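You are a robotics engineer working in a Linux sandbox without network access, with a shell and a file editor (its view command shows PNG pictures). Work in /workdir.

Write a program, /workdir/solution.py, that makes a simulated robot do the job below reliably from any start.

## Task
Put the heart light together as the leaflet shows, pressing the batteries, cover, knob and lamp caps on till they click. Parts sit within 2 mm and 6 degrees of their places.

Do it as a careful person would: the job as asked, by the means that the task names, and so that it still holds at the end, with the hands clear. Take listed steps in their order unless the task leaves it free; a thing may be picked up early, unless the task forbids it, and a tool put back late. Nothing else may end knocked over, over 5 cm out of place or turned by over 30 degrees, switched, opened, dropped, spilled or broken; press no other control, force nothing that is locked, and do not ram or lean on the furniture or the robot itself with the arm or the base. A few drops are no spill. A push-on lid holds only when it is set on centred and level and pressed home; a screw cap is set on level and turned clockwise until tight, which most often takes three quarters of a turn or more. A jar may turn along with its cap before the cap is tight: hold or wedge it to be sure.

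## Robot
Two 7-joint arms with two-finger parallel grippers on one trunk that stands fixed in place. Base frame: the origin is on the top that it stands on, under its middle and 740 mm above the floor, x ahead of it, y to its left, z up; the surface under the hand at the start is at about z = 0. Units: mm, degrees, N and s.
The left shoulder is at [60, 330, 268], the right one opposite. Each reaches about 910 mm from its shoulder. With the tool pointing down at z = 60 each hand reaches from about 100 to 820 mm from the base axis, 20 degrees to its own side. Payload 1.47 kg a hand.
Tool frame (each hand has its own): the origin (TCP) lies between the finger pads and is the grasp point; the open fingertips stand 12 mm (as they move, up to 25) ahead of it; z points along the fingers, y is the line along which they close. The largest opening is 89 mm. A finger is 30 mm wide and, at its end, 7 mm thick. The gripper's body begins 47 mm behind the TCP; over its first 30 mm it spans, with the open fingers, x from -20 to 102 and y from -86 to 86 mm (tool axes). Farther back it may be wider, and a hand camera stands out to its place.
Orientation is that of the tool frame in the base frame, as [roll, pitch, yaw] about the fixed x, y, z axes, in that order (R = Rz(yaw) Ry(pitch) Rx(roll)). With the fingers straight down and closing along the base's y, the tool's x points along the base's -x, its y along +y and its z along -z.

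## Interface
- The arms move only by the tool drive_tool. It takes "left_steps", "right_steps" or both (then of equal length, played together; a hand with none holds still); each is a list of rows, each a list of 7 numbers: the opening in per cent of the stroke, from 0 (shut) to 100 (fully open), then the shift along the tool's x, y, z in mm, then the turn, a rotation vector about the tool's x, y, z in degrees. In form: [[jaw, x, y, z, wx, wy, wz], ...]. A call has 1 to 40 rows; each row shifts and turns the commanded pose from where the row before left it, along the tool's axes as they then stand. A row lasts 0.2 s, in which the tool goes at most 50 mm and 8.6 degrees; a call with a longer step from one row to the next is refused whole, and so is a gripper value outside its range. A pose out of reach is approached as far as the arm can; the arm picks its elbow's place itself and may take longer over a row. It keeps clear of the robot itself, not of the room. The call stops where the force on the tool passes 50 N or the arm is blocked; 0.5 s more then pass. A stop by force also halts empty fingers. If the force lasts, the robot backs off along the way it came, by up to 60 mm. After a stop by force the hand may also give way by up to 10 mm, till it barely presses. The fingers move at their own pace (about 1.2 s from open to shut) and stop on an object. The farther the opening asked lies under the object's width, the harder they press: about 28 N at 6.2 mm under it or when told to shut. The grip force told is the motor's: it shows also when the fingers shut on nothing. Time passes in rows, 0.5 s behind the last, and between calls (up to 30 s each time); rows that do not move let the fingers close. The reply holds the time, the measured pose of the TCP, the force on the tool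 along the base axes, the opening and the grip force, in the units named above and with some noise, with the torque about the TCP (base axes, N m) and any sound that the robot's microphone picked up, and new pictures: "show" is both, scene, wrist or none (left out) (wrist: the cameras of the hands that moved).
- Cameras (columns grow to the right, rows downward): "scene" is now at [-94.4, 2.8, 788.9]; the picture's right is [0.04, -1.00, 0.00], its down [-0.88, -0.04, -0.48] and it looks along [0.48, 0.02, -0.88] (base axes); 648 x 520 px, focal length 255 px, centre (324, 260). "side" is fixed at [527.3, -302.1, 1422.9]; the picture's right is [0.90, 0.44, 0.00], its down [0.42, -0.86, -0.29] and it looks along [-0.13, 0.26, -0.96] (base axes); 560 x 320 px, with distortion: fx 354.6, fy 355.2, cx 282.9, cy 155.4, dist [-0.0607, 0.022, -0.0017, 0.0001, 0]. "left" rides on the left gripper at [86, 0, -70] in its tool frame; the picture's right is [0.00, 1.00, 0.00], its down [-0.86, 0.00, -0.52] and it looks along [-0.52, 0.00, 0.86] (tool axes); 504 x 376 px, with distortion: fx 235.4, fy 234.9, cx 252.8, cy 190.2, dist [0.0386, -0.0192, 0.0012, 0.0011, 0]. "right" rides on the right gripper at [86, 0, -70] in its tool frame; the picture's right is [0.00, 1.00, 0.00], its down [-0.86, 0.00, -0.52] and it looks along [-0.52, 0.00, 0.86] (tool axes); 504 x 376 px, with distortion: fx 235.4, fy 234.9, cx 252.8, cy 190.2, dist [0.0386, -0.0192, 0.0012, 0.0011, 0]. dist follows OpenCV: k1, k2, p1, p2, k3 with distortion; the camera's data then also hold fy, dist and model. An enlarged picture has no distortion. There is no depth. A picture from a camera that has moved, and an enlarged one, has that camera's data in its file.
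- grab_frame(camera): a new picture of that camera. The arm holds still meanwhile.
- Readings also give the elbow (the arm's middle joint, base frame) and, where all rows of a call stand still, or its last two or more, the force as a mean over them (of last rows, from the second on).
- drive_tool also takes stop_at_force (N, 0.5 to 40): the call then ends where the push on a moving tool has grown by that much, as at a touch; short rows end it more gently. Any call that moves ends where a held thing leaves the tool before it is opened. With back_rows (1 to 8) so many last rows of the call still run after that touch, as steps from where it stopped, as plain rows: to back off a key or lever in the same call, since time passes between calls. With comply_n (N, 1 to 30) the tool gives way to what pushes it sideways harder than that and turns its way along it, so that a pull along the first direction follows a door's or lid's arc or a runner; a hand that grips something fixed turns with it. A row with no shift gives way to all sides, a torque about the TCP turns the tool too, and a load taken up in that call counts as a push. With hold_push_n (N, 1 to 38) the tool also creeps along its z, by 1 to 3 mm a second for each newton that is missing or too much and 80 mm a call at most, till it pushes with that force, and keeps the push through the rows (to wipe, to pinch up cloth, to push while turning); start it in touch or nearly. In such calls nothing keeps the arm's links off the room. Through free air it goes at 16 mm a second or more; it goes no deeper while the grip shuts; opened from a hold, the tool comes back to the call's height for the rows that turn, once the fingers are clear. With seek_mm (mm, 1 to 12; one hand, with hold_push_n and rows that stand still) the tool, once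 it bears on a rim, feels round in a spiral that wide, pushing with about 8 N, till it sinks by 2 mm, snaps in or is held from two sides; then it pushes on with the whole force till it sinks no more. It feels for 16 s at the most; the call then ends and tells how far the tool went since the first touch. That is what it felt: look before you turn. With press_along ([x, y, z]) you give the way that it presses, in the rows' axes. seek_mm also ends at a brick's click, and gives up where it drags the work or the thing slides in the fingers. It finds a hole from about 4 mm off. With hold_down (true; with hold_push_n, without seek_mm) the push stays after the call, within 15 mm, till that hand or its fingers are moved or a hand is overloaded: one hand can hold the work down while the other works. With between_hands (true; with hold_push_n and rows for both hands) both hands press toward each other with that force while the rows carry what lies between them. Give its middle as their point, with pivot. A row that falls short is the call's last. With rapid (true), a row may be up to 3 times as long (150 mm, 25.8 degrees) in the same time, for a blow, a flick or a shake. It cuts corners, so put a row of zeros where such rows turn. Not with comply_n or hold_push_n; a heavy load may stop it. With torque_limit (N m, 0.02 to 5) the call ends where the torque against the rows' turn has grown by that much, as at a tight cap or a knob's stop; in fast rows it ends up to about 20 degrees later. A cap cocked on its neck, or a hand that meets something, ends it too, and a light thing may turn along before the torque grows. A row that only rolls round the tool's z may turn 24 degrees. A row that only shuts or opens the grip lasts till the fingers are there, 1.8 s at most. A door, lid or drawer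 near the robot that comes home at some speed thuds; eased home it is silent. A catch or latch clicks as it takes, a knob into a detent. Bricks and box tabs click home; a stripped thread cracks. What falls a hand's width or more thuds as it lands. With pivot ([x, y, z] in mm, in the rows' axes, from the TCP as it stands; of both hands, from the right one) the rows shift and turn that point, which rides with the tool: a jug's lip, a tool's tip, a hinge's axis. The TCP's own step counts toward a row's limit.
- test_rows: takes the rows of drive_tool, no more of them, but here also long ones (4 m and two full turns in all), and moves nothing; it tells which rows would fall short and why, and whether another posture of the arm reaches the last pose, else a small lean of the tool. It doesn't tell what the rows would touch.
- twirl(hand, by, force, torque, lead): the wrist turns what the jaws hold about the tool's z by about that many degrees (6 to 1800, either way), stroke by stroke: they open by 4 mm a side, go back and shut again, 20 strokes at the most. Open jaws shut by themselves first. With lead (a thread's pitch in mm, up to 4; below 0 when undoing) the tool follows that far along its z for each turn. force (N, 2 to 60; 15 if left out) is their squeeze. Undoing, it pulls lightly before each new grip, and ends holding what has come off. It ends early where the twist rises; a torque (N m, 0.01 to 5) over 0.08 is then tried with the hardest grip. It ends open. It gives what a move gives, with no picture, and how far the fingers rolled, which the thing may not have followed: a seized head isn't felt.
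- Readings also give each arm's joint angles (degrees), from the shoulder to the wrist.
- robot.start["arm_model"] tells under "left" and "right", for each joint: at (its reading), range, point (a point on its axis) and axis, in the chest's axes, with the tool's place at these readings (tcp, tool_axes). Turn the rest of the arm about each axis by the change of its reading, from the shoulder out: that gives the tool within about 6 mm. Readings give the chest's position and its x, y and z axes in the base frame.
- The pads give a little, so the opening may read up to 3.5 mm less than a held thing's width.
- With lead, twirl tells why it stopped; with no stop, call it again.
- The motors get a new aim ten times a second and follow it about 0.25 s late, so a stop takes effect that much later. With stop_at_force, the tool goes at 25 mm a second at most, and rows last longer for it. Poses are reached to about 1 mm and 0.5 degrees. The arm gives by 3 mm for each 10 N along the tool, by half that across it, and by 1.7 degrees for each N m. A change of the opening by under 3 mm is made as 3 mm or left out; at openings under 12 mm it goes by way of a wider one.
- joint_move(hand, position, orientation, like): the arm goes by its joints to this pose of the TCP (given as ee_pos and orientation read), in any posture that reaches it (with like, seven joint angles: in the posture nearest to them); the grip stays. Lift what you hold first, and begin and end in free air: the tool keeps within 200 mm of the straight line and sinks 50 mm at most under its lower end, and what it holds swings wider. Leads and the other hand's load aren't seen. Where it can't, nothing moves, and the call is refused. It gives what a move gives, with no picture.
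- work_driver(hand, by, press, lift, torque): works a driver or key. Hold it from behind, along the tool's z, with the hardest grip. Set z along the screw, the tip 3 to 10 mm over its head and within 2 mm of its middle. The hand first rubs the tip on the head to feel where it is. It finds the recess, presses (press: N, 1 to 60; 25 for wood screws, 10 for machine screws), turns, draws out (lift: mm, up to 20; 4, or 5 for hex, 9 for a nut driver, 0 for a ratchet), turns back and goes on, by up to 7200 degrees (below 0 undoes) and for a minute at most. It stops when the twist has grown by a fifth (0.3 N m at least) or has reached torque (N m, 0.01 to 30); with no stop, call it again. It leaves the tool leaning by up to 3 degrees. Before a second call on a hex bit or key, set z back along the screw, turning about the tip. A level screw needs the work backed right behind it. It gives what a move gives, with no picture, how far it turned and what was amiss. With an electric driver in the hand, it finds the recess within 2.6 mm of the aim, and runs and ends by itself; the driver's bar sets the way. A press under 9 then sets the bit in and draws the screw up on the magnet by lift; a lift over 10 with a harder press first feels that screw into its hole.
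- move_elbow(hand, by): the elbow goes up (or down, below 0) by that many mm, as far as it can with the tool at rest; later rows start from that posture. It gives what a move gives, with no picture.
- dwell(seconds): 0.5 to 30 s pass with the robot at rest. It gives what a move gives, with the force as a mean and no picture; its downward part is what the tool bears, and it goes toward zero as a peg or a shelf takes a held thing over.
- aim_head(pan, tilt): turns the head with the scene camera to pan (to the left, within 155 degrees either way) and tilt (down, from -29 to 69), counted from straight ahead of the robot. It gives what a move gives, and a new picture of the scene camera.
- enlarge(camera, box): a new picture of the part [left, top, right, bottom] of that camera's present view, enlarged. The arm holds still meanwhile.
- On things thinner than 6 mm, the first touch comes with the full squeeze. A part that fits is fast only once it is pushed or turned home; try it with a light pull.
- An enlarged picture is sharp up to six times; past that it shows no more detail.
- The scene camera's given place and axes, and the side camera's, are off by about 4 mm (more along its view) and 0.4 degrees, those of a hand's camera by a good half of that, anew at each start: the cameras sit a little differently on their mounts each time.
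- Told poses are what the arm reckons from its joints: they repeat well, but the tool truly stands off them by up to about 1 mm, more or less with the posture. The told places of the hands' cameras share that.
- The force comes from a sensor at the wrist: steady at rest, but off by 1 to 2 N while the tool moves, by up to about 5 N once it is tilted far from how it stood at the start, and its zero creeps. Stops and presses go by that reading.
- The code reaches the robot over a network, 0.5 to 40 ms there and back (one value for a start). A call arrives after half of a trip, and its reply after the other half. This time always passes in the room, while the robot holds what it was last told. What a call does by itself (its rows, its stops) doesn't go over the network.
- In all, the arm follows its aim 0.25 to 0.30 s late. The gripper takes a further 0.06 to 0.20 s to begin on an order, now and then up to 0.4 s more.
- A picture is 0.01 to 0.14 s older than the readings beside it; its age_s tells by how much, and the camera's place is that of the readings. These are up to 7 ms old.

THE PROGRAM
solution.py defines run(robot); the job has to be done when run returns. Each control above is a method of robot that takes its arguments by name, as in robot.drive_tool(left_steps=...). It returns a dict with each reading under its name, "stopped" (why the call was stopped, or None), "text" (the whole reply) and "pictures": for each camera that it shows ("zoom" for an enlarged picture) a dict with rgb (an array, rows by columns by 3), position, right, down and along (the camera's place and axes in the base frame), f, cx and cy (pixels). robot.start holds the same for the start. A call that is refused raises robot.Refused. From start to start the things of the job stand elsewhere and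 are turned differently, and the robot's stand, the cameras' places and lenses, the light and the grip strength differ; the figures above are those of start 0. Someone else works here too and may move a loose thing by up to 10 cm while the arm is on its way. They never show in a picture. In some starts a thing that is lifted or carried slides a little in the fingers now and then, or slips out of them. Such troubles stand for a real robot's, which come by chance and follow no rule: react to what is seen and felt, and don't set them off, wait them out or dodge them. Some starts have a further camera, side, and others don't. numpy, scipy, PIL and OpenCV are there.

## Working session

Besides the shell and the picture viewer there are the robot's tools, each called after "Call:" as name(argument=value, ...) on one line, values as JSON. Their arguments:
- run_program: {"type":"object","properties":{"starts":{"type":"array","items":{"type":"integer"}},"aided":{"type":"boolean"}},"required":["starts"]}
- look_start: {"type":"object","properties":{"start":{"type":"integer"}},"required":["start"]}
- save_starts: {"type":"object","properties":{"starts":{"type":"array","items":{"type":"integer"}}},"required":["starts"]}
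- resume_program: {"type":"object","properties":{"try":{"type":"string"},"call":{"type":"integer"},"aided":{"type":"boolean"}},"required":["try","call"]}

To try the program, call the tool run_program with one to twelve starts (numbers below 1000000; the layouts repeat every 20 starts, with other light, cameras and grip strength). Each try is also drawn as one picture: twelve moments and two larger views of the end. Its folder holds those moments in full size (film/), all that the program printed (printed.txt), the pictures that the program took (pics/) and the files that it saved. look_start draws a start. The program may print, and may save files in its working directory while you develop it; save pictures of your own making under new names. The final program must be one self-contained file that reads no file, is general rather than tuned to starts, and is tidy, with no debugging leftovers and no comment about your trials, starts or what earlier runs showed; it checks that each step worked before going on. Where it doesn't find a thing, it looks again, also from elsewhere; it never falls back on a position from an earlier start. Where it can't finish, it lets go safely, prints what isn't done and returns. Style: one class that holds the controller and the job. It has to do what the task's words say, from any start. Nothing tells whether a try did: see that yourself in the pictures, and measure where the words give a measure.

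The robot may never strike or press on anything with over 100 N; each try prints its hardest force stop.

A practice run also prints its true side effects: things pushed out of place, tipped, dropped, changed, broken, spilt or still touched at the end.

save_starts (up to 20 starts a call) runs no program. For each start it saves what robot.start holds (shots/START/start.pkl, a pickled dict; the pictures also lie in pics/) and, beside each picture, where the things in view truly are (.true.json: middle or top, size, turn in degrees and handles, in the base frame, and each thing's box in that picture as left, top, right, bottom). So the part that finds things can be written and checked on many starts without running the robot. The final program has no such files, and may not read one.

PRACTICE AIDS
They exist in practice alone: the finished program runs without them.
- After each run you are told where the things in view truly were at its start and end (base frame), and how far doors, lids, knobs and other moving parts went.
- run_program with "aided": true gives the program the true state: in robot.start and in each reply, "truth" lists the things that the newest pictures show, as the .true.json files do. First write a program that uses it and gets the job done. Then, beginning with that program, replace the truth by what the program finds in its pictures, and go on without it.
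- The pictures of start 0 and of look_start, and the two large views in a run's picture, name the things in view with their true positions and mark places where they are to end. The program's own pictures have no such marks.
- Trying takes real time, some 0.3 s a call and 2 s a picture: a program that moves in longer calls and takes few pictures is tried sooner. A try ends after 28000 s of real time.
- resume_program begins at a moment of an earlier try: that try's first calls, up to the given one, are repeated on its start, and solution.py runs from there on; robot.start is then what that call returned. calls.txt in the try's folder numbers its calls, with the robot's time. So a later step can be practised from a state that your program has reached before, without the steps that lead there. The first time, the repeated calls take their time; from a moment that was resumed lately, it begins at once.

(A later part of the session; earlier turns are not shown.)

```bash
cd /workdir; sed -n 330,700p main.py
```

```text
    for way in kind.holds:
        place = part.pose @ way.pose
        slope = abs(90 - angle_between(place[:3, 1], UP))
        plumb = np.degrees(np.arctan2(place[2, 0], place[2, 2]))
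        leans = [0] if abs(plumb) < 45 else []
        if way.swivels:
            leans += [plumb + pitch for pitch in (0, 10, 18, 26, 34, -15, -25, -35, -45, -55) if abs(plumb + pitch) > 6]
        for lean in leans if slope < 32 else ():
            centred = place @ frame(axes=pointing_down(0, lean))
            skew = angle_between(-centred[:3, 2], settled(part.name, part.pose, -centred[:3, 2])[:3, 2])
            grasps = []
            for shift, depth, room in product((0, 4, -4, 8, -8, 11, -11), kind.depths, (16, 7, 4)):
                cost = way.cost + 0.4 * slope + (40 + 0.8 * skew) * (skew > 3)
                cost += 0.2 * shift ** 2 + 4 * (kind.depths[0] - depth) + 300 / room ** 2
                grasps.append(Record(tool=centred @ frame((shift, 0, depth - fingertip(way.width))), centred=centred,
                                     width=way.width, opening=way.width + room, direct=skew <= 3, cost=cost))
            yield centred, grasps


def as_held(part, tool, width):
    """A part as the load of a hand at that pose."""
    return Record(name=part.name, grip=inv(tool) @ settled(part.name, part.pose, -tool[:3, 2]), width=width)


# ---------------------------------------------------------------- pictures

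def pixels(view, points):
    local = (np.asarray(points, float) - view.pose[:3, 3]) @ view.pose[:3, :3]
    return view.centre + view.f * local[..., :2] / np.maximum(local[..., 2:], 1.0)


def distance_ahead(view, points):
    return (np.asarray(points, float) - view.pose[:3, 3]) @ view.pose[:3, 2]


def sight(view, spots):
    flat = (np.asarray(spots, float) - view.centre) / view.f
    return np.concatenate([flat, np.ones_like(flat[..., :1])], -1) @ view.pose[:3, :3].T


def seen_at_height(view, points, height):
    """Where the lines of sight through these points cross that height."""
    eye = view.pose[:3, 3]
    rays = np.asarray(points, float) - eye
    return eye + rays * (height - eye[2]) / np.minimum(rays[..., 2:], -0.1 * norm(rays, axis=-1, keepdims=True))


def colours_at(view, spots):
    return cv2.remap(view.rgb, np.float32(spots), None, cv2.INTER_LINEAR, borderMode=cv2.BORDER_REPLICATE)


def hull_order(spots):
    return cv2.convexHull(np.float32(spots), clockwise=True, returnPoints=False).ravel()


def covered(spots, corners, margin):
    """Which spots lie within margin of the corners' convex hull."""
    if np.any(spots.min(0) > corners.max(0) + margin) or np.any(spots.max(0) < corners.min(0) - margin):
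        return np.zeros(len(spots), bool)
    hull = corners[hull_order(corners)]
    outward = unit(np.roll(hull, -1, 0) - hull)[:, ::-1] * (-1, 1)
    return (spots @ outward.T - (hull * outward).sum(1)).max(1) < margin


def visible(view, points):
    spots, ahead = pixels(view, points), distance_ahead(view, points)
    keep = np.all((spots > 4) & (spots < np.array(view.rgb.shape[1::-1]) - 5), 1) & (ahead > 20)
    for body in view.screens:
        if keep.any():
            keep &= ~(covered(spots, pixels(view, body), 2.0) & (ahead > distance_ahead(view, body).min()))
    return keep


def disc(radius):
    return np.uint8(np.hypot(*np.mgrid[-radius:radius + 1, -radius:radius + 1]) <= radius + 0.45)


def opened(mask, radius):
    return cv2.morphologyEx(np.uint8(mask), cv2.MORPH_OPEN, disc(radius)) > 0


def closed(mask, radius):
    return cv2.morphologyEx(np.uint8(mask), cv2.MORPH_CLOSE, disc(radius)) > 0


def blobs(mask, least):
    """The (row, column) cells of each patch of at least that many cells."""
    count, labels, stats, _ = cv2.connectedComponentsWithStats(np.uint8(mask))
    return [np.argwhere(labels == k) for k in range(1, count) if stats[k, cv2.CC_STAT_AREA] >= least]


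def colour_masks(rgb):
    hue, saturation, value = cv2.split(cv2.cvtColor(rgb, cv2.COLOR_RGB2HSV))
    red, green, blue = cv2.split(rgb)
    cool = (np.maximum(green, blue) - red) / (value + 5)
    bluish = (cool > 0.25) & (hue > 190) & (hue < 260)
    return {'red': ((hue > 345) | (hue < 11)) & (saturation > 0.35),
            'orange': (hue >= 11) & (hue < 35) & (saturation > 0.35),
            'yellow': (hue >= 35) & (hue < 68) & (saturation > 0.36),
            'pink': (hue > 295) & (hue <= 345) & (saturation > 0.17),
            'grey': (saturation < 0.3) & ~((hue > 110) & (hue < 190) & (saturation > 0.16)),
            'table': (cool > 0.16) & (hue > 110) & (hue <= 190),
            'mat': bluish & (hue < 222.5) & (cool > 0.3),
            'navy': bluish & (hue >= 222.5)}


def mask_name(colour):
    return 'grey' if colour in ('white', 'black') else colour


def tint(colour, rgb):
    """A measure that is higher on a thing of that colour than on whatever lies round it."""
    red, green, blue = rgb[..., 0], rgb[..., 1], rgb[..., 2]
    if colour == 'red':
        return red - green
    if colour == 'pink':
        return 200 * (red - green) / (red + green + 30)
    if colour in ('yellow', 'orange'):
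        return 0.7 * (red - blue)
    if colour == 'white':
        return 1.5 * red - 0.8 * np.maximum(green, blue) - 2 * np.maximum(red - green - 10, 0)
    if colour == 'black':
        return 1.5 * red - 2 * np.maximum(green, blue)
    return 1.2 * red + 0.5 * blue - 1.8 * green


def sample_loop(loop, spots, spacing):
    """Evenly spaced points of a closed line, and its outward normals in the picture."""
    sides = np.roll(spots, -1, 0) - spots
    lengths = norm(sides, axis=1) + 1e-9
    ends = np.cumsum(lengths)
    count = int(np.clip(ends[-1] / spacing, 12, 400))
    at = (np.arange(count) + 0.5) * ends[-1] / count
    side = np.searchsorted(ends, at)
    share = 1 - (ends[side] - at) / lengths[side]
    points = loop[side] + share[:, None] * (np.roll(loop, -1, 0) - loop)[side]
    return points, (sides[side] / lengths[side, None])[:, ::-1] * (-1, 1)


def contour(view, pose, outline):
    """The points of a thing that make its visible outline in this view, and the outline's normals."""
    spacing = max(4.0, view.f / max(distance_ahead(view, pose[:3, 3]), 60))
    drawn = [pixels(view, carry(pose, shape)) for shape in outline.shapes]
    points, normals = [], []
    for shape, spots in zip(outline.shapes, drawn):
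        order = hull_order(spots) if outline.solid else slice(None)
        found, outward = sample_loop(shape[order], spots[order], spacing)
        keep = np.ones(len(found), bool)
        if outline.solid:
            at = pixels(view, carry(pose, found))
            for other in drawn:
                if other is not spots:
                    keep &= ~covered(at, other, 0.5)
        points.append(found[keep])
        normals.append(outward[keep])
    points, normals = np.vstack(points), np.vstack(normals)
    keep = visible(view, carry(pose, points))
    return points[keep], normals[keep]


def match_edges(view, pose, outline, reach):
    """Finds the picture's edges within reach of the outline; each gives a plane that its point must lie in."""
    points, normals = contour(view, pose, outline)
    if not len(points):
        return None
    placed = carry(pose, points)
    spots, scale = pixels(view, placed), view.f / distance_ahead(view, placed)
    span = np.maximum(reach * scale, 2.0)[:, None]
    step = np.maximum(span[:, 0] / 14, 0.5)
    offsets = step[:, None] * np.arange(-18, 19)
    along = normals[:, ::-1] * (1, -1)
    grid = spots[:, None] + offsets[..., None] * normals[:, None]
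    profile = np.mean([colours_at(view, grid + aside * along[:, None]) for aside in (-1.3, 0, 1.3)], 0)
    fall = -gaussian_filter1d(tint(outline.colour, profile), 1.4, axis=1, order=1)
    if reach <= 1.5:
        change = norm(gaussian_filter1d(profile, 1.4, axis=1, order=1), axis=2)
        fall = np.maximum(np.minimum(fall + 0.5 * change, 4 * fall), 0.25 * change)
    peak = (fall >= np.roll(fall, 1, 1)) & (fall > np.roll(fall, -1, 1)) & (abs(offsets) <= span)
    score = np.where(peak, fall * (1 - 0.5 * (offsets / span) ** 2), 0)
    rows, best = np.arange(len(points)), np.clip(score.argmax(1), 1, 35)
    before, top, after = (fall[rows, best + k] for k in (-1, 0, 1))
    fraction = np.clip(0.5 * (after - before) / np.maximum(2 * top - before - after, 1e-6), -1, 1)
    edge = spots + (offsets[rows, best] + step * fraction)[:, None] * normals
    planes = unit(np.cross(sight(view, edge), sight(view, edge + along)))
    return dict(points=points, planes=planes, levels=planes @ view.pose[:3, 3],
                trust=np.clip((score[rows, best] - 0.7) / 2, 0, 1), noise=np.hypot(0.13, 0.35 / scale))


def misses(edges, pose):
    return (carry(pose, edges.points) * edges.planes).sum(1) - edges.levels


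def fit(views, outlines, guess, slack, reaches=(4, 2, 1, 0.6), axes=np.eye(3)):
    """Moves a thing from guess till its outlines lie on the pictures' edges.

    slack is how far it may be expected to shift along, and turn about, the given axes.
    The result's score is the share of the outline that found its edge.
    """
    pose, edges = guess, None
    pull = np.kron(np.eye(2), axes.T) / np.asarray(slack, float)[:, None]
    for reach in reaches:
        found = [match_edges(view, pose, outline, reach) for view in views for outline in outlines]
        found = [match for match in found if match]
        if not found:
            return Record(pose=guess, score=0.0, edges=None)
        edges = Record(**{key: np.concatenate([match[key] for match in found]) for key in found[0]})
        for leniency in (0.6, 0.4, 0.25, 0.15):
            miss = misses(edges, pose)
            spread = np.maximum(leniency * reach, 1.5 * edges.noise)
            weight = edges.trust / np.sqrt(1 + (miss / spread) ** 4) / (2 * spread)
            slopes = np.c_[edges.planes, np.radians(np.cross(edges.points @ pose[:3, :3].T, edges.planes))]
            away = np.r_[pose[:3, 3] - guess[:3, 3], turn_of(pose[:3, :3] @ guess[:3, :3].T)]
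            move = np.linalg.lstsq(np.vstack([slopes * weight[:, None], pull]),
                                   -np.r_[miss * weight, pull @ away], rcond=None)[0]
            pose = frame(pose[:3, 3] + move[:3], turn(move[3:]) @ pose[:3, :3])
    score = np.mean(edges.trust / (1 + (misses(edges, pose) / (2 * edges.noise)) ** 4))
    return Record(pose=pose, score=float(score) * min(1, len(edges.trust) / 20), edges=edges)


def best_of(fits, enough=2.0):
    best = Record(pose=None, score=0.0, edges=None)
    for result in fits:
        if result.score > best.score:
            best = result
        if best.score >= enough:
            break
    return best


def fit_part(name, guess, views):
    """The pose of a loose part that lies near guess, whichever way up."""
    outlines, step = [KINDS[name].outline], min(0.2 * KINDS[name].radius, 8)
    centred = max((frame(step * shift) @ guess for shift in lattice(range(-3, 4), range(-3, 4), (0,))),
                  key=lambda pose: colour_share(name, pose, views[-1]) - 0.05 * distance(pose, guess) / step)
    rough = fit(views, outlines, centred, (6, 6, 3, 2, 2, 8), (7, 4, 2)).pose
    guesses = [frame(seen_at_height(views[0], rough[:3, 3], lowest(name, guess) - lowest(name, way)), way[:3, :3])
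               for way in ways_to_lie(name)]
    found = best_of((fit(views, outlines, pose, (4, 4, 3, 10, 10, 10)) for pose in guesses + [rough, centred]), 0.9)
    if found.score and len(views) > 1:
        rolled_on = fit(views[-1:], outlines, found.pose, (4, 4, 0.3, 5, 5, 10))
        found = rolled_on if rolled_on.score > found.score + 0.15 else found
    if found.score and KINDS[name].form == 'round' and tilt(found.pose) < 6:
        upright = fit(views, outlines, frame(found.pose[:3, 3]), (2, 2, 2, 0.01, 0.01, 0.01), (1, 0.6))
        found.pose = frame(upright.pose[:3, 3])
    return found


def colour_share(name, pose, view):
    """How much of the place where a part is taken to be shows its colour; up to half of it may be hidden."""
    points = np.vstack([scaled(body, factor) for body in bodies_of(name, pose) for factor in (0.4, 0.6, 0.8)])
    seen = visible(view, points)
    coloured = colour_masks(colours_at(view, pixels(view, points)[None]))[mask_name(KINDS[name].colour)][0]
    return np.mean(seen & coloured) / max(seen.mean(), 0.5)


def grounded(name, pose):
    """A part that seems to reach a little way into the table, a mat or the board, set on top of it."""
    foot = lowest(name, pose)
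    sunk = [level - foot for level in (0, MAT_TOP, BOARD_TOP) if 0 < level - foot < (2.5 if level else 9)]
    return raised(pose, sum(sunk))


# ---------------------------------------------------------------- the table as a map of 1 mm cells

MAP_CORNER, MAP_SHAPE = np.array([-100, -850]), (850, 1700)

# Each small part's patch in a top view: colour, part, radius of its core, least and greatest width and length.
PATCHES = [('red', 'red cap', 6, (14, 28), (16, 30)), ('yellow', 'yellow cap', 6, (14, 28), (16, 30)),
           ('grey', None, 6, (14, 28), (16, 32)), ('orange', 'battery', 3, (6, 16), (30, 54)),
           ('pink', 'cover', 12, (24, 75), (45, 80))]


def map_cells(points):
    cells = np.clip(np.rint(np.asarray(points)[..., :2] - MAP_CORNER), 0, np.array(MAP_SHAPE) - 1).astype(int)
    return cells[..., 0], cells[..., 1]


def draw(image, corner, bodies, value):
    """Fills convex bodies, seen from above, into a map that begins at corner."""
    for body in bodies:
        corners = np.int32(np.rint(16 * (body[:, :2] - corner)))[:, ::-1].copy()
        cv2.fillConvexPoly(image, cv2.convexHull(corners), float(value), shift=4)
    return image


def top_view(view, height):
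    """The picture redrawn on the map's cells, as if all that it shows lay at that height."""
    rows, columns = view.rgb.shape[:2]
    rim = view.pose[:3, 3] + sight(view, lattice((0, columns), (0, rows), (0,))[:, :2])
    xs, ys = map_cells(seen_at_height(view, rim, height))
    window = np.s_[xs.min():xs.max() + 1, ys.min():ys.max() + 1]
    places = np.moveaxis(np.mgrid[window], 0, -1) + MAP_CORNER
    points = np.dstack([places, np.full(places.shape[:2], height)])
    spots = np.float32(np.clip(pixels(view, points), -9, 2000))
    clear = np.zeros((rows, columns), np.uint8)
    clear[3:-3, 3:-3] = 1
    draw(clear, (0, 0), [pixels(view, body)[:, ::-1] for body in view.screens], 0)
    seen = cv2.remap(cv2.erode(clear, disc(2)), spots, None, cv2.INTER_NEAREST) > 0
    seen &= unit(view.pose[:3, 3] - points)[..., 2] > 0.5
    rgb = cv2.GaussianBlur(colours_at(view, spots), (0, 0), 0.7)
    masks = {name: mask & seen for name, mask in colour_masks(rgb).items()}
    return Record(view=view, height=height, window=window, corner=places[0, 0], seen=seen, rgb=rgb, masks=masks)


def search_shape(top, colour, inside, outside, angles, count):
    """The poses at which that colour best fills the bodies inside and leaves the bodies outside free."""
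    small = cv2.resize(np.pad(np.float32(top.masks[colour] - 0.5 * top.seen), 300),
                       None, fx=1 / 3, fy=1 / 3, interpolation=cv2.INTER_AREA)
    half = int(norm(np.vstack(outside)[:, :2], axis=1).max() / 3) + 1
    found = []
    for angle in angles:
        pattern = np.zeros((2 * half + 1, 2 * half + 1), np.float32)
        for bodies, value in ((outside, -1), (inside, 1)):
            draw(pattern, (-half, -half), [carry(spin(angle), body) / 3 for body in bodies], value)
        _, score, _, at = cv2.minMaxLoc(cv2.matchTemplate(small, pattern, cv2.TM_CCORR))
        place = top.corner + 3 * (np.array(at[::-1]) + half) + 1 - 300
        found.append((score, frame((*place, top.height)) @ spin(angle)))
    peaks = [entry for k, entry in enumerate(found) if entry[0] >= max(found[k - 1][0], found[(k + 1) % len(found)][0])]
    return [pose for _, pose in sorted(peaks, key=lambda entry: -entry[0])[:count]]


def hidden_by(top, bodies, margin):
    """The cells of a top view that show these bodies."""
    shadows = [seen_at_height(top.view, body, top.height) for body in bodies]
    return cv2.dilate(draw(np.zeros(top.seen.shape, np.uint8), top.corner, shadows, 1), disc(margin)) > 0


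def spot_leaflet(view):
    """The middle of the leaflet's foot: a pale strip with the table before and beside it."""
    strip = [lattice((0, 12), (-205, 205), (0,))]
    table = [lattice((-14, 0), (-270, 270), (0,))] + [lattice((0, 40), (s * 235, s * 280), (0,)) for s in (1, -1)]
    return search_shape(top_view(view, 0), 'grey', strip, table, range(-30, 31, 2), 1)[0]


def spot_heart(view, name, heights):
    kind = KINDS[name]
    rim, colour = [scaled(body, 1.7) for body in kind.bodies], mask_name(kind.colour)
    guesses = (guess for height in heights
               for guess in search_shape(top_view(view, height), colour, kind.bodies, rim, range(0, 360, 10), 3))
    return best_of((fit([view], [kind.outline], guess, (9, 9, 4, 3, 3, 9), (9, 6, 4, 2, 1)) for guess in guesses), 0.6)


def spot_small_parts(top):
    """Patches of a small part's colour and size that lie on the table, a mat or the board."""
    ground = top.masks['table'] | top.masks['mat'] | top.masks['navy']
    for colour, name, core, widths, lengths in PATCHES:
        for cells in blobs(opened(closed(top.masks[colour], 2), core), 100):
            middle, sides, angle = cv2.minAreaRect(np.float32(cells))
            place = np.r_[top.corner + middle, top.height]
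            slant = 1 / unit(top.view.pose[:3, 3] - place)[2]
            if not (widths[0] < min(sides) < widths[1] * slant and lengths[0] < max(sides) < lengths[1] * slant):
                continue
            rim = cv2.ellipse2Poly(np.int32(middle), np.int32(np.array(sides) * 0.6 + 7), int(angle), 0, 360, 6)
            rim = tuple(np.clip(rim, 0, np.array(ground.shape) - 1).T)
            if ground[rim].mean() < 0.3:
                continue
            red, _, blue = top.rgb[tuple(cells.T)].mean(0)
            pale = red > 1.05 * np.median(top.rgb[rim][ground[rim], 1])
            doubt = 0.4 * (ground[rim].mean() < 0.85) + 0.5 * (colour == 'grey' and red > 1.03 * blue)
            yield Record(name=name or ('white cap' if pale else 'knob'), doubt=doubt,
                         pose=frame(place) @ spin(angle + 90 * (sides[1] > sides[0])))


def nub_ahead(views, pose):
    """Above zero if a battery's metal nub is seen at its +x end or missed at the other; else below zero."""
    votes = 0.0
    for view, end in product(views, (1, -1)):
        facing = unit(view.pose[:3, 3] - carry(pose, (22 * end, 0, 0))) @ pose[:3, 0] * end
        nub = carry(pose, lattice((22 * end,), np.linspace(-1.8, 1.8, 9), np.linspace(-1.8, 1.8, 9)))
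        if facing > 0.2 and visible(view, nub).all():
            red, _, blue = colours_at(view, pixels(view, nub)[None])[0].T
```

```bash
cd /workdir; sed -n 700,1060p main.py
```

```text
            red, _, blue = colours_at(view, pixels(view, nub)[None])[0].T
            votes += end * facing * (min(np.mean(blue > 0.62 * red), 0.3) - 0.15)
    return votes


def reconcile(views, sightings):
    """How a hand camera sits off its told place, and where the board is, so that its sightings of the board agree."""
    def corrected(change):
        board = on_table(sightings[0].pose) @ frame((*change[6:8], 0)) @ spin(change[8])
        return frame(change[:3], turn(change[3:6])), board

    def faults(change):
        trim, board = corrected(change)
        off = [misses(seen.edges, view.pose @ inv(view.pose @ trim) @ board) * seen.edges.trust / seen.edges.noise
               / (1 + (misses(seen.edges, seen.pose) / (2 * seen.edges.noise)) ** 4)
               for view, seen in zip(views, sightings)]
        return np.concatenate(off + [3 * change / (3, 3, 3, 0.3, 0.3, 0.3, 30, 30, 10)])

    solution = least_squares(faults, np.zeros(9))
    trim, board = corrected(solution.x)
    return Record(trim=trim, board=board, agreed=np.std(solution.fun) < 1.8 and norm(trim[:3, 3]) < 12)


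# ---------------------------------------------------------------- the controller and the job

class HeartLight:
    """Works with one hand at a time while the other is parked. A move that goes wrong raises RuntimeError."""

    def __init__(self, robot):
        self.robot = robot
        self.reading = robot.start
        self.hand = 'left'
        self.aims = {hand: self.tool(hand) for hand in SIDES}
        self.openings = dict.fromkeys(SIDES, FULL_OPENING)
        self.cameras = {name: self.camera_data(name) for name in ('scene', *SIDES)}
        self.ground = np.full(MAP_SHAPE, MAT_TOP, np.float32)
        self.board = self.leaflet = self.held = None
        self.walls, self.loose, self.fitted, self.false_leads, self.tried_grasps = [], [], [], [], []
        self.clicked = False

    # ------------------------------------------------------------ the job

    def assemble(self):
        try:
            self.survey()
            for name, seat in STEPS:
                self.do_step(name, seat)
            print('The heart light is put together.')
        except (RuntimeError, self.robot.Refused) as trouble:
            print(f'Stopped: {trouble}. Not fitted:', ', '.join(name for name, _ in STEPS[len(self.fitted):]))
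        for last_move in (self.let_go, self.park):
            try:
                last_move()
            except (RuntimeError, self.robot.Refused) as trouble:
                print(f'The hand is not cleared away: {trouble}.')

    def do_step(self, name, seat):
        self.tried_grasps, troubled = [], False
        for _ in range(24):
            try:
                if troubled:
                    self.let_go()
                    self.look_round(name)
                if self.mount(self.find(name, seat), seat):
                    self.fitted.append((name, seat))
                    return
                troubled = False
            except (RuntimeError, self.robot.Refused) as trouble:
                print(f'{name}: {trouble}; looking again.')
                troubled = True
        raise RuntimeError(f'the {name} could not be fitted')

    def survey(self):
        for hand in SIDES:
            self.hand = hand
            self.unfold()
        view = self.look('scene', lattice((50, 600), (-600, 600), (0,)))
        self.leaflet = spot_leaflet(view)
        self.find_board_from_head()
        across = frame((self.leaflet[0, 3], self.board[1, 3], 0))
        self.walls = [carry(across, lattice((170, 600), (-999, 999), (300,)))]
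        self.walls += [carry(across, lattice((-999, 600), (700 * side, 999 * side), (300,))) for side in (1, -1)]
        self.walls += [carry(self.leaflet, lattice((z / 1.9 - 15, 170), (-225, 225), (z,))) for z in range(10, 290, 10)]
        self.scan_table()
        for hand in ('right', 'left'):
            self.use(hand)
            self.calibrate()

    def find(self, name, seat):
        """The likeliest loose part of that kind; if none is known, looks from one place after another."""
        target = self.board @ frame(seat)
        for _ in self.search(name):
            parts = [part for part in self.loose if part.name == name and self.doubt(part) < 2]
            if parts:
                return min(parts, key=lambda part: (self.doubt(part), distance(part.pose, target)))
        self.false_leads = []
        raise RuntimeError('it is nowhere to be seen')

    def doubt(self, part):
        failures = [lead for lead in self.false_leads if lead.name == part.name and distance(lead.pose, part.pose) < 20]
        return part.doubt + len(failures)

    def search(self, name):
        """Yields at once, and then after each new look."""
        yield
        for hand in sorted(SIDES, key=lambda other: other != self.hand):
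            self.use(hand)
            places = [lookout(hand, *place, 210) for place in ((0, 310), (50, 320), (10, 480), (-50, 310))]
            for tool in places + self.board_lookouts():
                if self.try_travel([self.above_all(tool)]):
                    self.take_stock(self.look(hand), name)
                    yield
        self.park()
        self.scan_table()
        yield

    def mount(self, part, seat):
        """Tells whether the part is now on its seat; if not, it lies ready to be taken another way."""
        if not self.pick(part, seat):
            self.false_leads.append(part)
            return distance(part.pose, self.board @ frame(seat)) < 2
        if self.set_in(seat):
            return True
        self.set_aside()
        return False

    def pick(self, part, seat):
        """Measures a part from two sides and takes it; tells whether it came up with a light pull."""
        views = [self.first_look(part, seat)]
        while True:
            self.measure_part(part, views)
            grasp = self.choose_grasp(part, seat, leeway=4 if len(views) == 1 else 0)
            ready = backed(grasp.tool, 40)
            self.openings[self.hand] = grasp.opening
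            if len(views) > 1 and distance(ready, self.aim) < 12 and twist(ready, self.aim) < 20:
                break
            self.travel(ready)
            if len(views) > 3:
                break
            views.append(self.look_at(part.name, part.pose))
        self.tried_grasps.append(grasp)
        if self.feel([backed(grasp.tool, 26)], 6, 5):
            self.feel([grasp.tool], 5, 2.5)
        if distance(self.tool(), grasp.tool) > 3:
            raise RuntimeError('the fingers met something on their way down')
        self.grip(grasp.width - 3.5 if KINDS[part.name].form == 'heart' else 0)
        if abs(self.reading[self.hand + '_gripper_width'] - grasp.width) > 2:
            self.grip(grasp.opening)
            raise RuntimeError('the fingers did not close on it')
        self.held = as_held(part, self.tool(), grasp.width)
        self.forget(part)
        if not self.feel([raised(self.aim, 10)], 6, 3):
            self.release()
            return False
        self.rise()
        return True

    def first_look(self, part, seat):
        """Takes stock round a part, from beside the way that the hand will come, and returns a close view of it."""
        grasp = self.choose_grasp(part, seat, leeway=35)
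        self.openings[self.hand] = grasp.opening
        over = backed(grasp.tool, 130 if KINDS[part.name].form == 'heart' else 75)
        tools = sorted((over @ spin(angle) for angle in (55, -55)), key=lambda tool: posture(self.hand, tool).strain)
        tools += [over @ frame(shift) for shift in ((0, 65, 0), (0, -65, 0), (45, 0, 0), (0, 0, 0), (0, 0, 35))]
        if not self.try_travel(map(self.above_all, tools)):
            self.false_leads.append(part)
            raise RuntimeError('the hand cannot get over it')
        self.take_stock(self.look(self.hand), part.name)
        for other in self.loose:
            if other.name == part.name and 4 < distance(other.pose, part.pose) < 1.4 * KINDS[part.name].radius:
                part.pose = other.pose
        self.forget(part)
        self.loose.append(part)
        return self.look_at(part.name, part.pose)

    def set_in(self, seat):
        """Fits the held part and checks it; returns False if it first has to be taken another way."""
        name, kind = self.held.name, KINDS[self.held.name]
        for nudge in ((0, 0), (0, 0), (1, 0), (-1, 0), (0, 1), (0, -1)):
            goal = self.line_up(seat)
            if goal is None:
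                return False
            goal, self.clicked = goal @ frame((*nudge, 0)), False
            if self.feel([raised(goal, kind.entry + 4)], 5, 5):
                self.feel([raised(goal, kind.release - 6)], 9, 1)
            if self.tool()[2, 3] - goal[2, 3] < kind.caught:
                break
            self.rise()
        else:
            return False
        part = self.release()
        if kind.form == 'heart':
            self.bed_heart(part, seat)
        elif not self.clicked:
            self.press_home(name, seat)
        self.forget(part)
        return True

    def line_up(self, seat):
        """Measures the board and the held part right above the seat; returns the hand's pose for it, if any."""
        for arrived in (False, True, True, True, True):
            goals = (self.seat_poses(self.hand, self.held, seat, self.heights())
                     or self.seat_poses(self.hand, self.held, seat, self.heights(bare=True) - 2))
            near = [goal for goal in goals if norm(goal[:2, 3] - self.aim[:2, 3]) < 8 and twist(goal, self.aim) < 9]
            if arrived and near:
                return near[0]
            if not any(self.try_travel([self.above_all(goal)], [goal]) for goal in goals[:8]):
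                return None
            self.measure_board()
            self.measure_held()
        return None

    def press_home(self, name, seat):
        """Presses on a part's top with the shut fingertips till it clicks."""
        kind = KINDS[name]
        goal = frame(carry(self.board, seat) + (kind.top + fingertip(0)) * UP, pointing_down(bearing(self.aim[:3, 0])))
        self.move([raised(goal, kind.caught + 3)], 10)
        self.grip(0)
        for _ in range(2):
            at_rest = self.force()
            if not self.feel([raised(goal, -5)], 3, 1):
                self.bear_down(at_rest)
            self.move([raised(goal, 12)], 10)
            if self.clicked:
                return
        raise RuntimeError('it did not click')

    def bear_down(self, at_rest):
        """From a touch, pushes harder and harder till there is a click, and eases off again.

        The arm flexes outward under the load, which would cock the part; it is led so that the push stays straight.
        """
        start = self.aim
        inward = unit((SHOULDERS[self.hand] - start[:3, 3]) * (1, 1, 0))
        for _ in range(10):
            force, tool = self.force() - at_rest, self.tool()
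            if self.clicked or norm(force) > 42 or distance(tool, start) > 9:
                break
            depth = min(0.3 * (46 - norm(force)), 7)
            place = self.aim[:3, 3] + depth * (0.55 * inward - UP) + 0.4 * force * (1, 1, 0)
            if not self.lean(frame(place, (start @ inv(tool) @ self.aim)[:3, :3])):
                return
        self.lean(start)

    def bed_heart(self, part, seat):
        """Checks that a heart lies flat round the lamps, and presses it down where it doesn't."""
        spots = [(side * x, y, 0) for x, y in ((17.9, -57.8), (83, 27), (62.5, 68.7)) for side in (1, -1)]
        for allowance in (1.5, 2.2, 2.8, 3.2, 3.2):
            self.travel(raised(self.aim, 150 - self.aim[2, 3]))
            self.measure_part(part, [self.measure_board()])
            faults = carry(part.pose, spots) - carry(self.board @ frame(seat), spots)
            if norm(faults[:, :2], axis=1).max() > 4:
                break
            if faults[:, 2].max() < allowance:
                return
            goal = raised(frame(carry(self.board @ frame(seat), spots[faults[:, 2].argmax()])), fingertip(0))
            goal[:3, :3] = pointing_down(bearing(goal[:3, 3] - SHOULDERS[self.hand]) - 90 * SIDES[self.hand])
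            self.openings[self.hand] = 0
            self.travel(self.above_all(goal))
            self.feel([raised(goal, -5)], 10, 2)
        raise RuntimeError('it does not lie flat round the lamps')

    def set_aside(self):
        """Stands the held part on free ground, as upright as the hand can get it."""
        self.measure_held()
        load = np.vstack(bodies_of(self.held.name, self.held.grip))
        right_here = raised(self.aim, -clearance(self.heights(), self.aim, load))
        goals = (goal for goal in self.resting_poses()[:40] if self.try_travel([self.above_all(goal)], [goal]))
        goal = next(goals, right_here)
        if self.feel([raised(goal, 6)], 5, 5):
            self.feel([raised(goal, -3)], 3, 1)
        self.release()

    def release(self):
        part = Record(name=self.held.name, pose=settled(self.held.name, self.tool() @ self.held.grip), doubt=-0.5)
        self.loose.append(part)
        opening, self.held = self.held.width + 8, None
        self.grip(opening)
        self.drive([backed(self.aim, 20)], 7)
        return part

    def let_go(self):
        """Puts down whatever is still held, and lifts the hand clear."""
        self.rise()
        if self.held:
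            self.set_aside()

    def look_round(self, name):
        self.try_travel([raised(self.aim, height - self.aim[2, 3]) for height in (190, 140)])
        over_board = norm(self.aim[:2, 3] - self.board[:2, 3]) < 160
        self.take_stock(self.measure_board() if over_board else self.look(self.hand), name)

    # ------------------------------------------------------------ planning

    def rank_grasps(self, part):
        """A heap of a part's grasps by their cost, each with the next check due; those tried before cost more."""
        queue = []
        for (centred, grasps), hand in product(grasps_of(part), SIDES):
            stance = posture(hand, backed(centred, 20))
            cost = stance.strain + 2 * (hand != self.hand) + 0.02 * twist(centred, self.aims[hand])
            cost += sum(15 * likeness(tried.centred, centred) ** 0.3 for tried in self.tried_grasps
                        if tried.hand == hand and distance(tried.centred, centred) < 6)
            for grasp in grasps if stance.possible else ():
                heapq.heappush(queue, (cost + grasp.cost, len(queue), hand, grasp, 'room'))
        return queue

    def choose_grasp(self, part, seat, leeway):
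        """The cheapest grasp that is clear, within leeway, and in reach; that hand is put to work.

        A grasp that can't take the part straight to its seat costs more, as the part has to be taken again.
        """
        roomy, bare = self.heights(part), self.heights(part, bare=True)
        queue, refusals = self.rank_grasps(part), 0
        while queue and refusals < 50:
            cost, number, hand, grasp, check = heapq.heappop(queue)
            if check == 'room':
                cost += tightness(roomy, bare, raised(grasp.tool, leeway), hand_points(grasp.opening, grasp.width))
                if cost < np.inf:
                    heapq.heappush(queue, (cost, number, hand, grasp, 'seat' if grasp.direct else 'reach'))
            elif check == 'seat':
                goals = self.seat_poses(hand, as_held(part, grasp.tool, grasp.width), seat, roomy)
                cost += min(posture(hand, goals[0]).strain, 30) if goals else 50
                heapq.heappush(queue, (cost, number, hand, grasp, 'reach'))
            else:
                self.use(hand)
                ready = backed(grasp.tool, 40)
                if self.can_follow(self.route(ready), [grasp.tool, raised(grasp.tool, 10), raised(ready, 10)]):
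                    return Record(**vars(grasp), hand=hand)
                refusals += 1
                queue = sorted((cost + (arm == hand) * (3 + 60 * likeness(grasp.tool, rival.tool)), k, arm, rival, due)
                               for cost, k, arm, rival, due in queue)
        self.false_leads.append(part)
        raise RuntimeError('neither hand can get at it')

    def seat_poses(self, hand, load, seat, heights):
        """The poses of the hand that put its load on the seat, the easiest first."""
        kind, skin = KINDS[load.name], hand_points(load.width, load.width + 10)
        target = self.board @ frame(seat)
        angles = (0, 180) if kind.form == 'cover' else (0,)
        if kind.form == 'round':
            as_now = bearing(self.aims[hand][:3, 0]) - bearing((target @ inv(load.grip))[:3, 0])
            angles = as_now + np.arange(0, 360, 20)
        goals = [target @ spin(angle) @ inv(load.grip) for angle in angles]
        stances = [(posture(hand, goal), goal) for goal in goals
                   if tilt(goal) > 165 and clearance(heights, raised(goal, kind.release), skin) > 0]
        return [goal for stance, goal in sorted(stances, key=lambda pair: pair[0].strain) if stance.possible]

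    def resting_poses(self):
        """The poses of the hand that put its load down where both hands reach, the best first."""
        kind, heights = KINDS[self.held.name], self.heights()
        uneven = cv2.morphologyEx(heights, cv2.MORPH_GRADIENT, disc(1)) > 0
        room = distance_transform_edt(~uneven & (heights <= MAT_TOP))
        spots = lattice(range(170, 520, 10), range(-300, 301, 10), (0,))
        spots[:, 2] = heights[map_cells(spots)]
        stretch = np.max([abs(norm((spots - shoulder)[:, :2], axis=1) - 450) for shoulder in SHOULDERS.values()], 0)
        merit = np.minimum(room[map_cells(spots)], 130 if kind.form == 'heart' else 60) - 2 * spots[:, 2]
        merit -= 0.3 * np.maximum(stretch - 120, 0) + 0.02 * norm(spots - self.aim[:3, 3], axis=1)
        spot = spots[merit.argmax()]
        load, skin = np.vstack(bodies_of(self.held.name, self.held.grip)), hand_points(self.held.width + 8)
        choices = []
        for heading, pitch in product(range(0, 360, 20), range(-50, 36, 5)):
```

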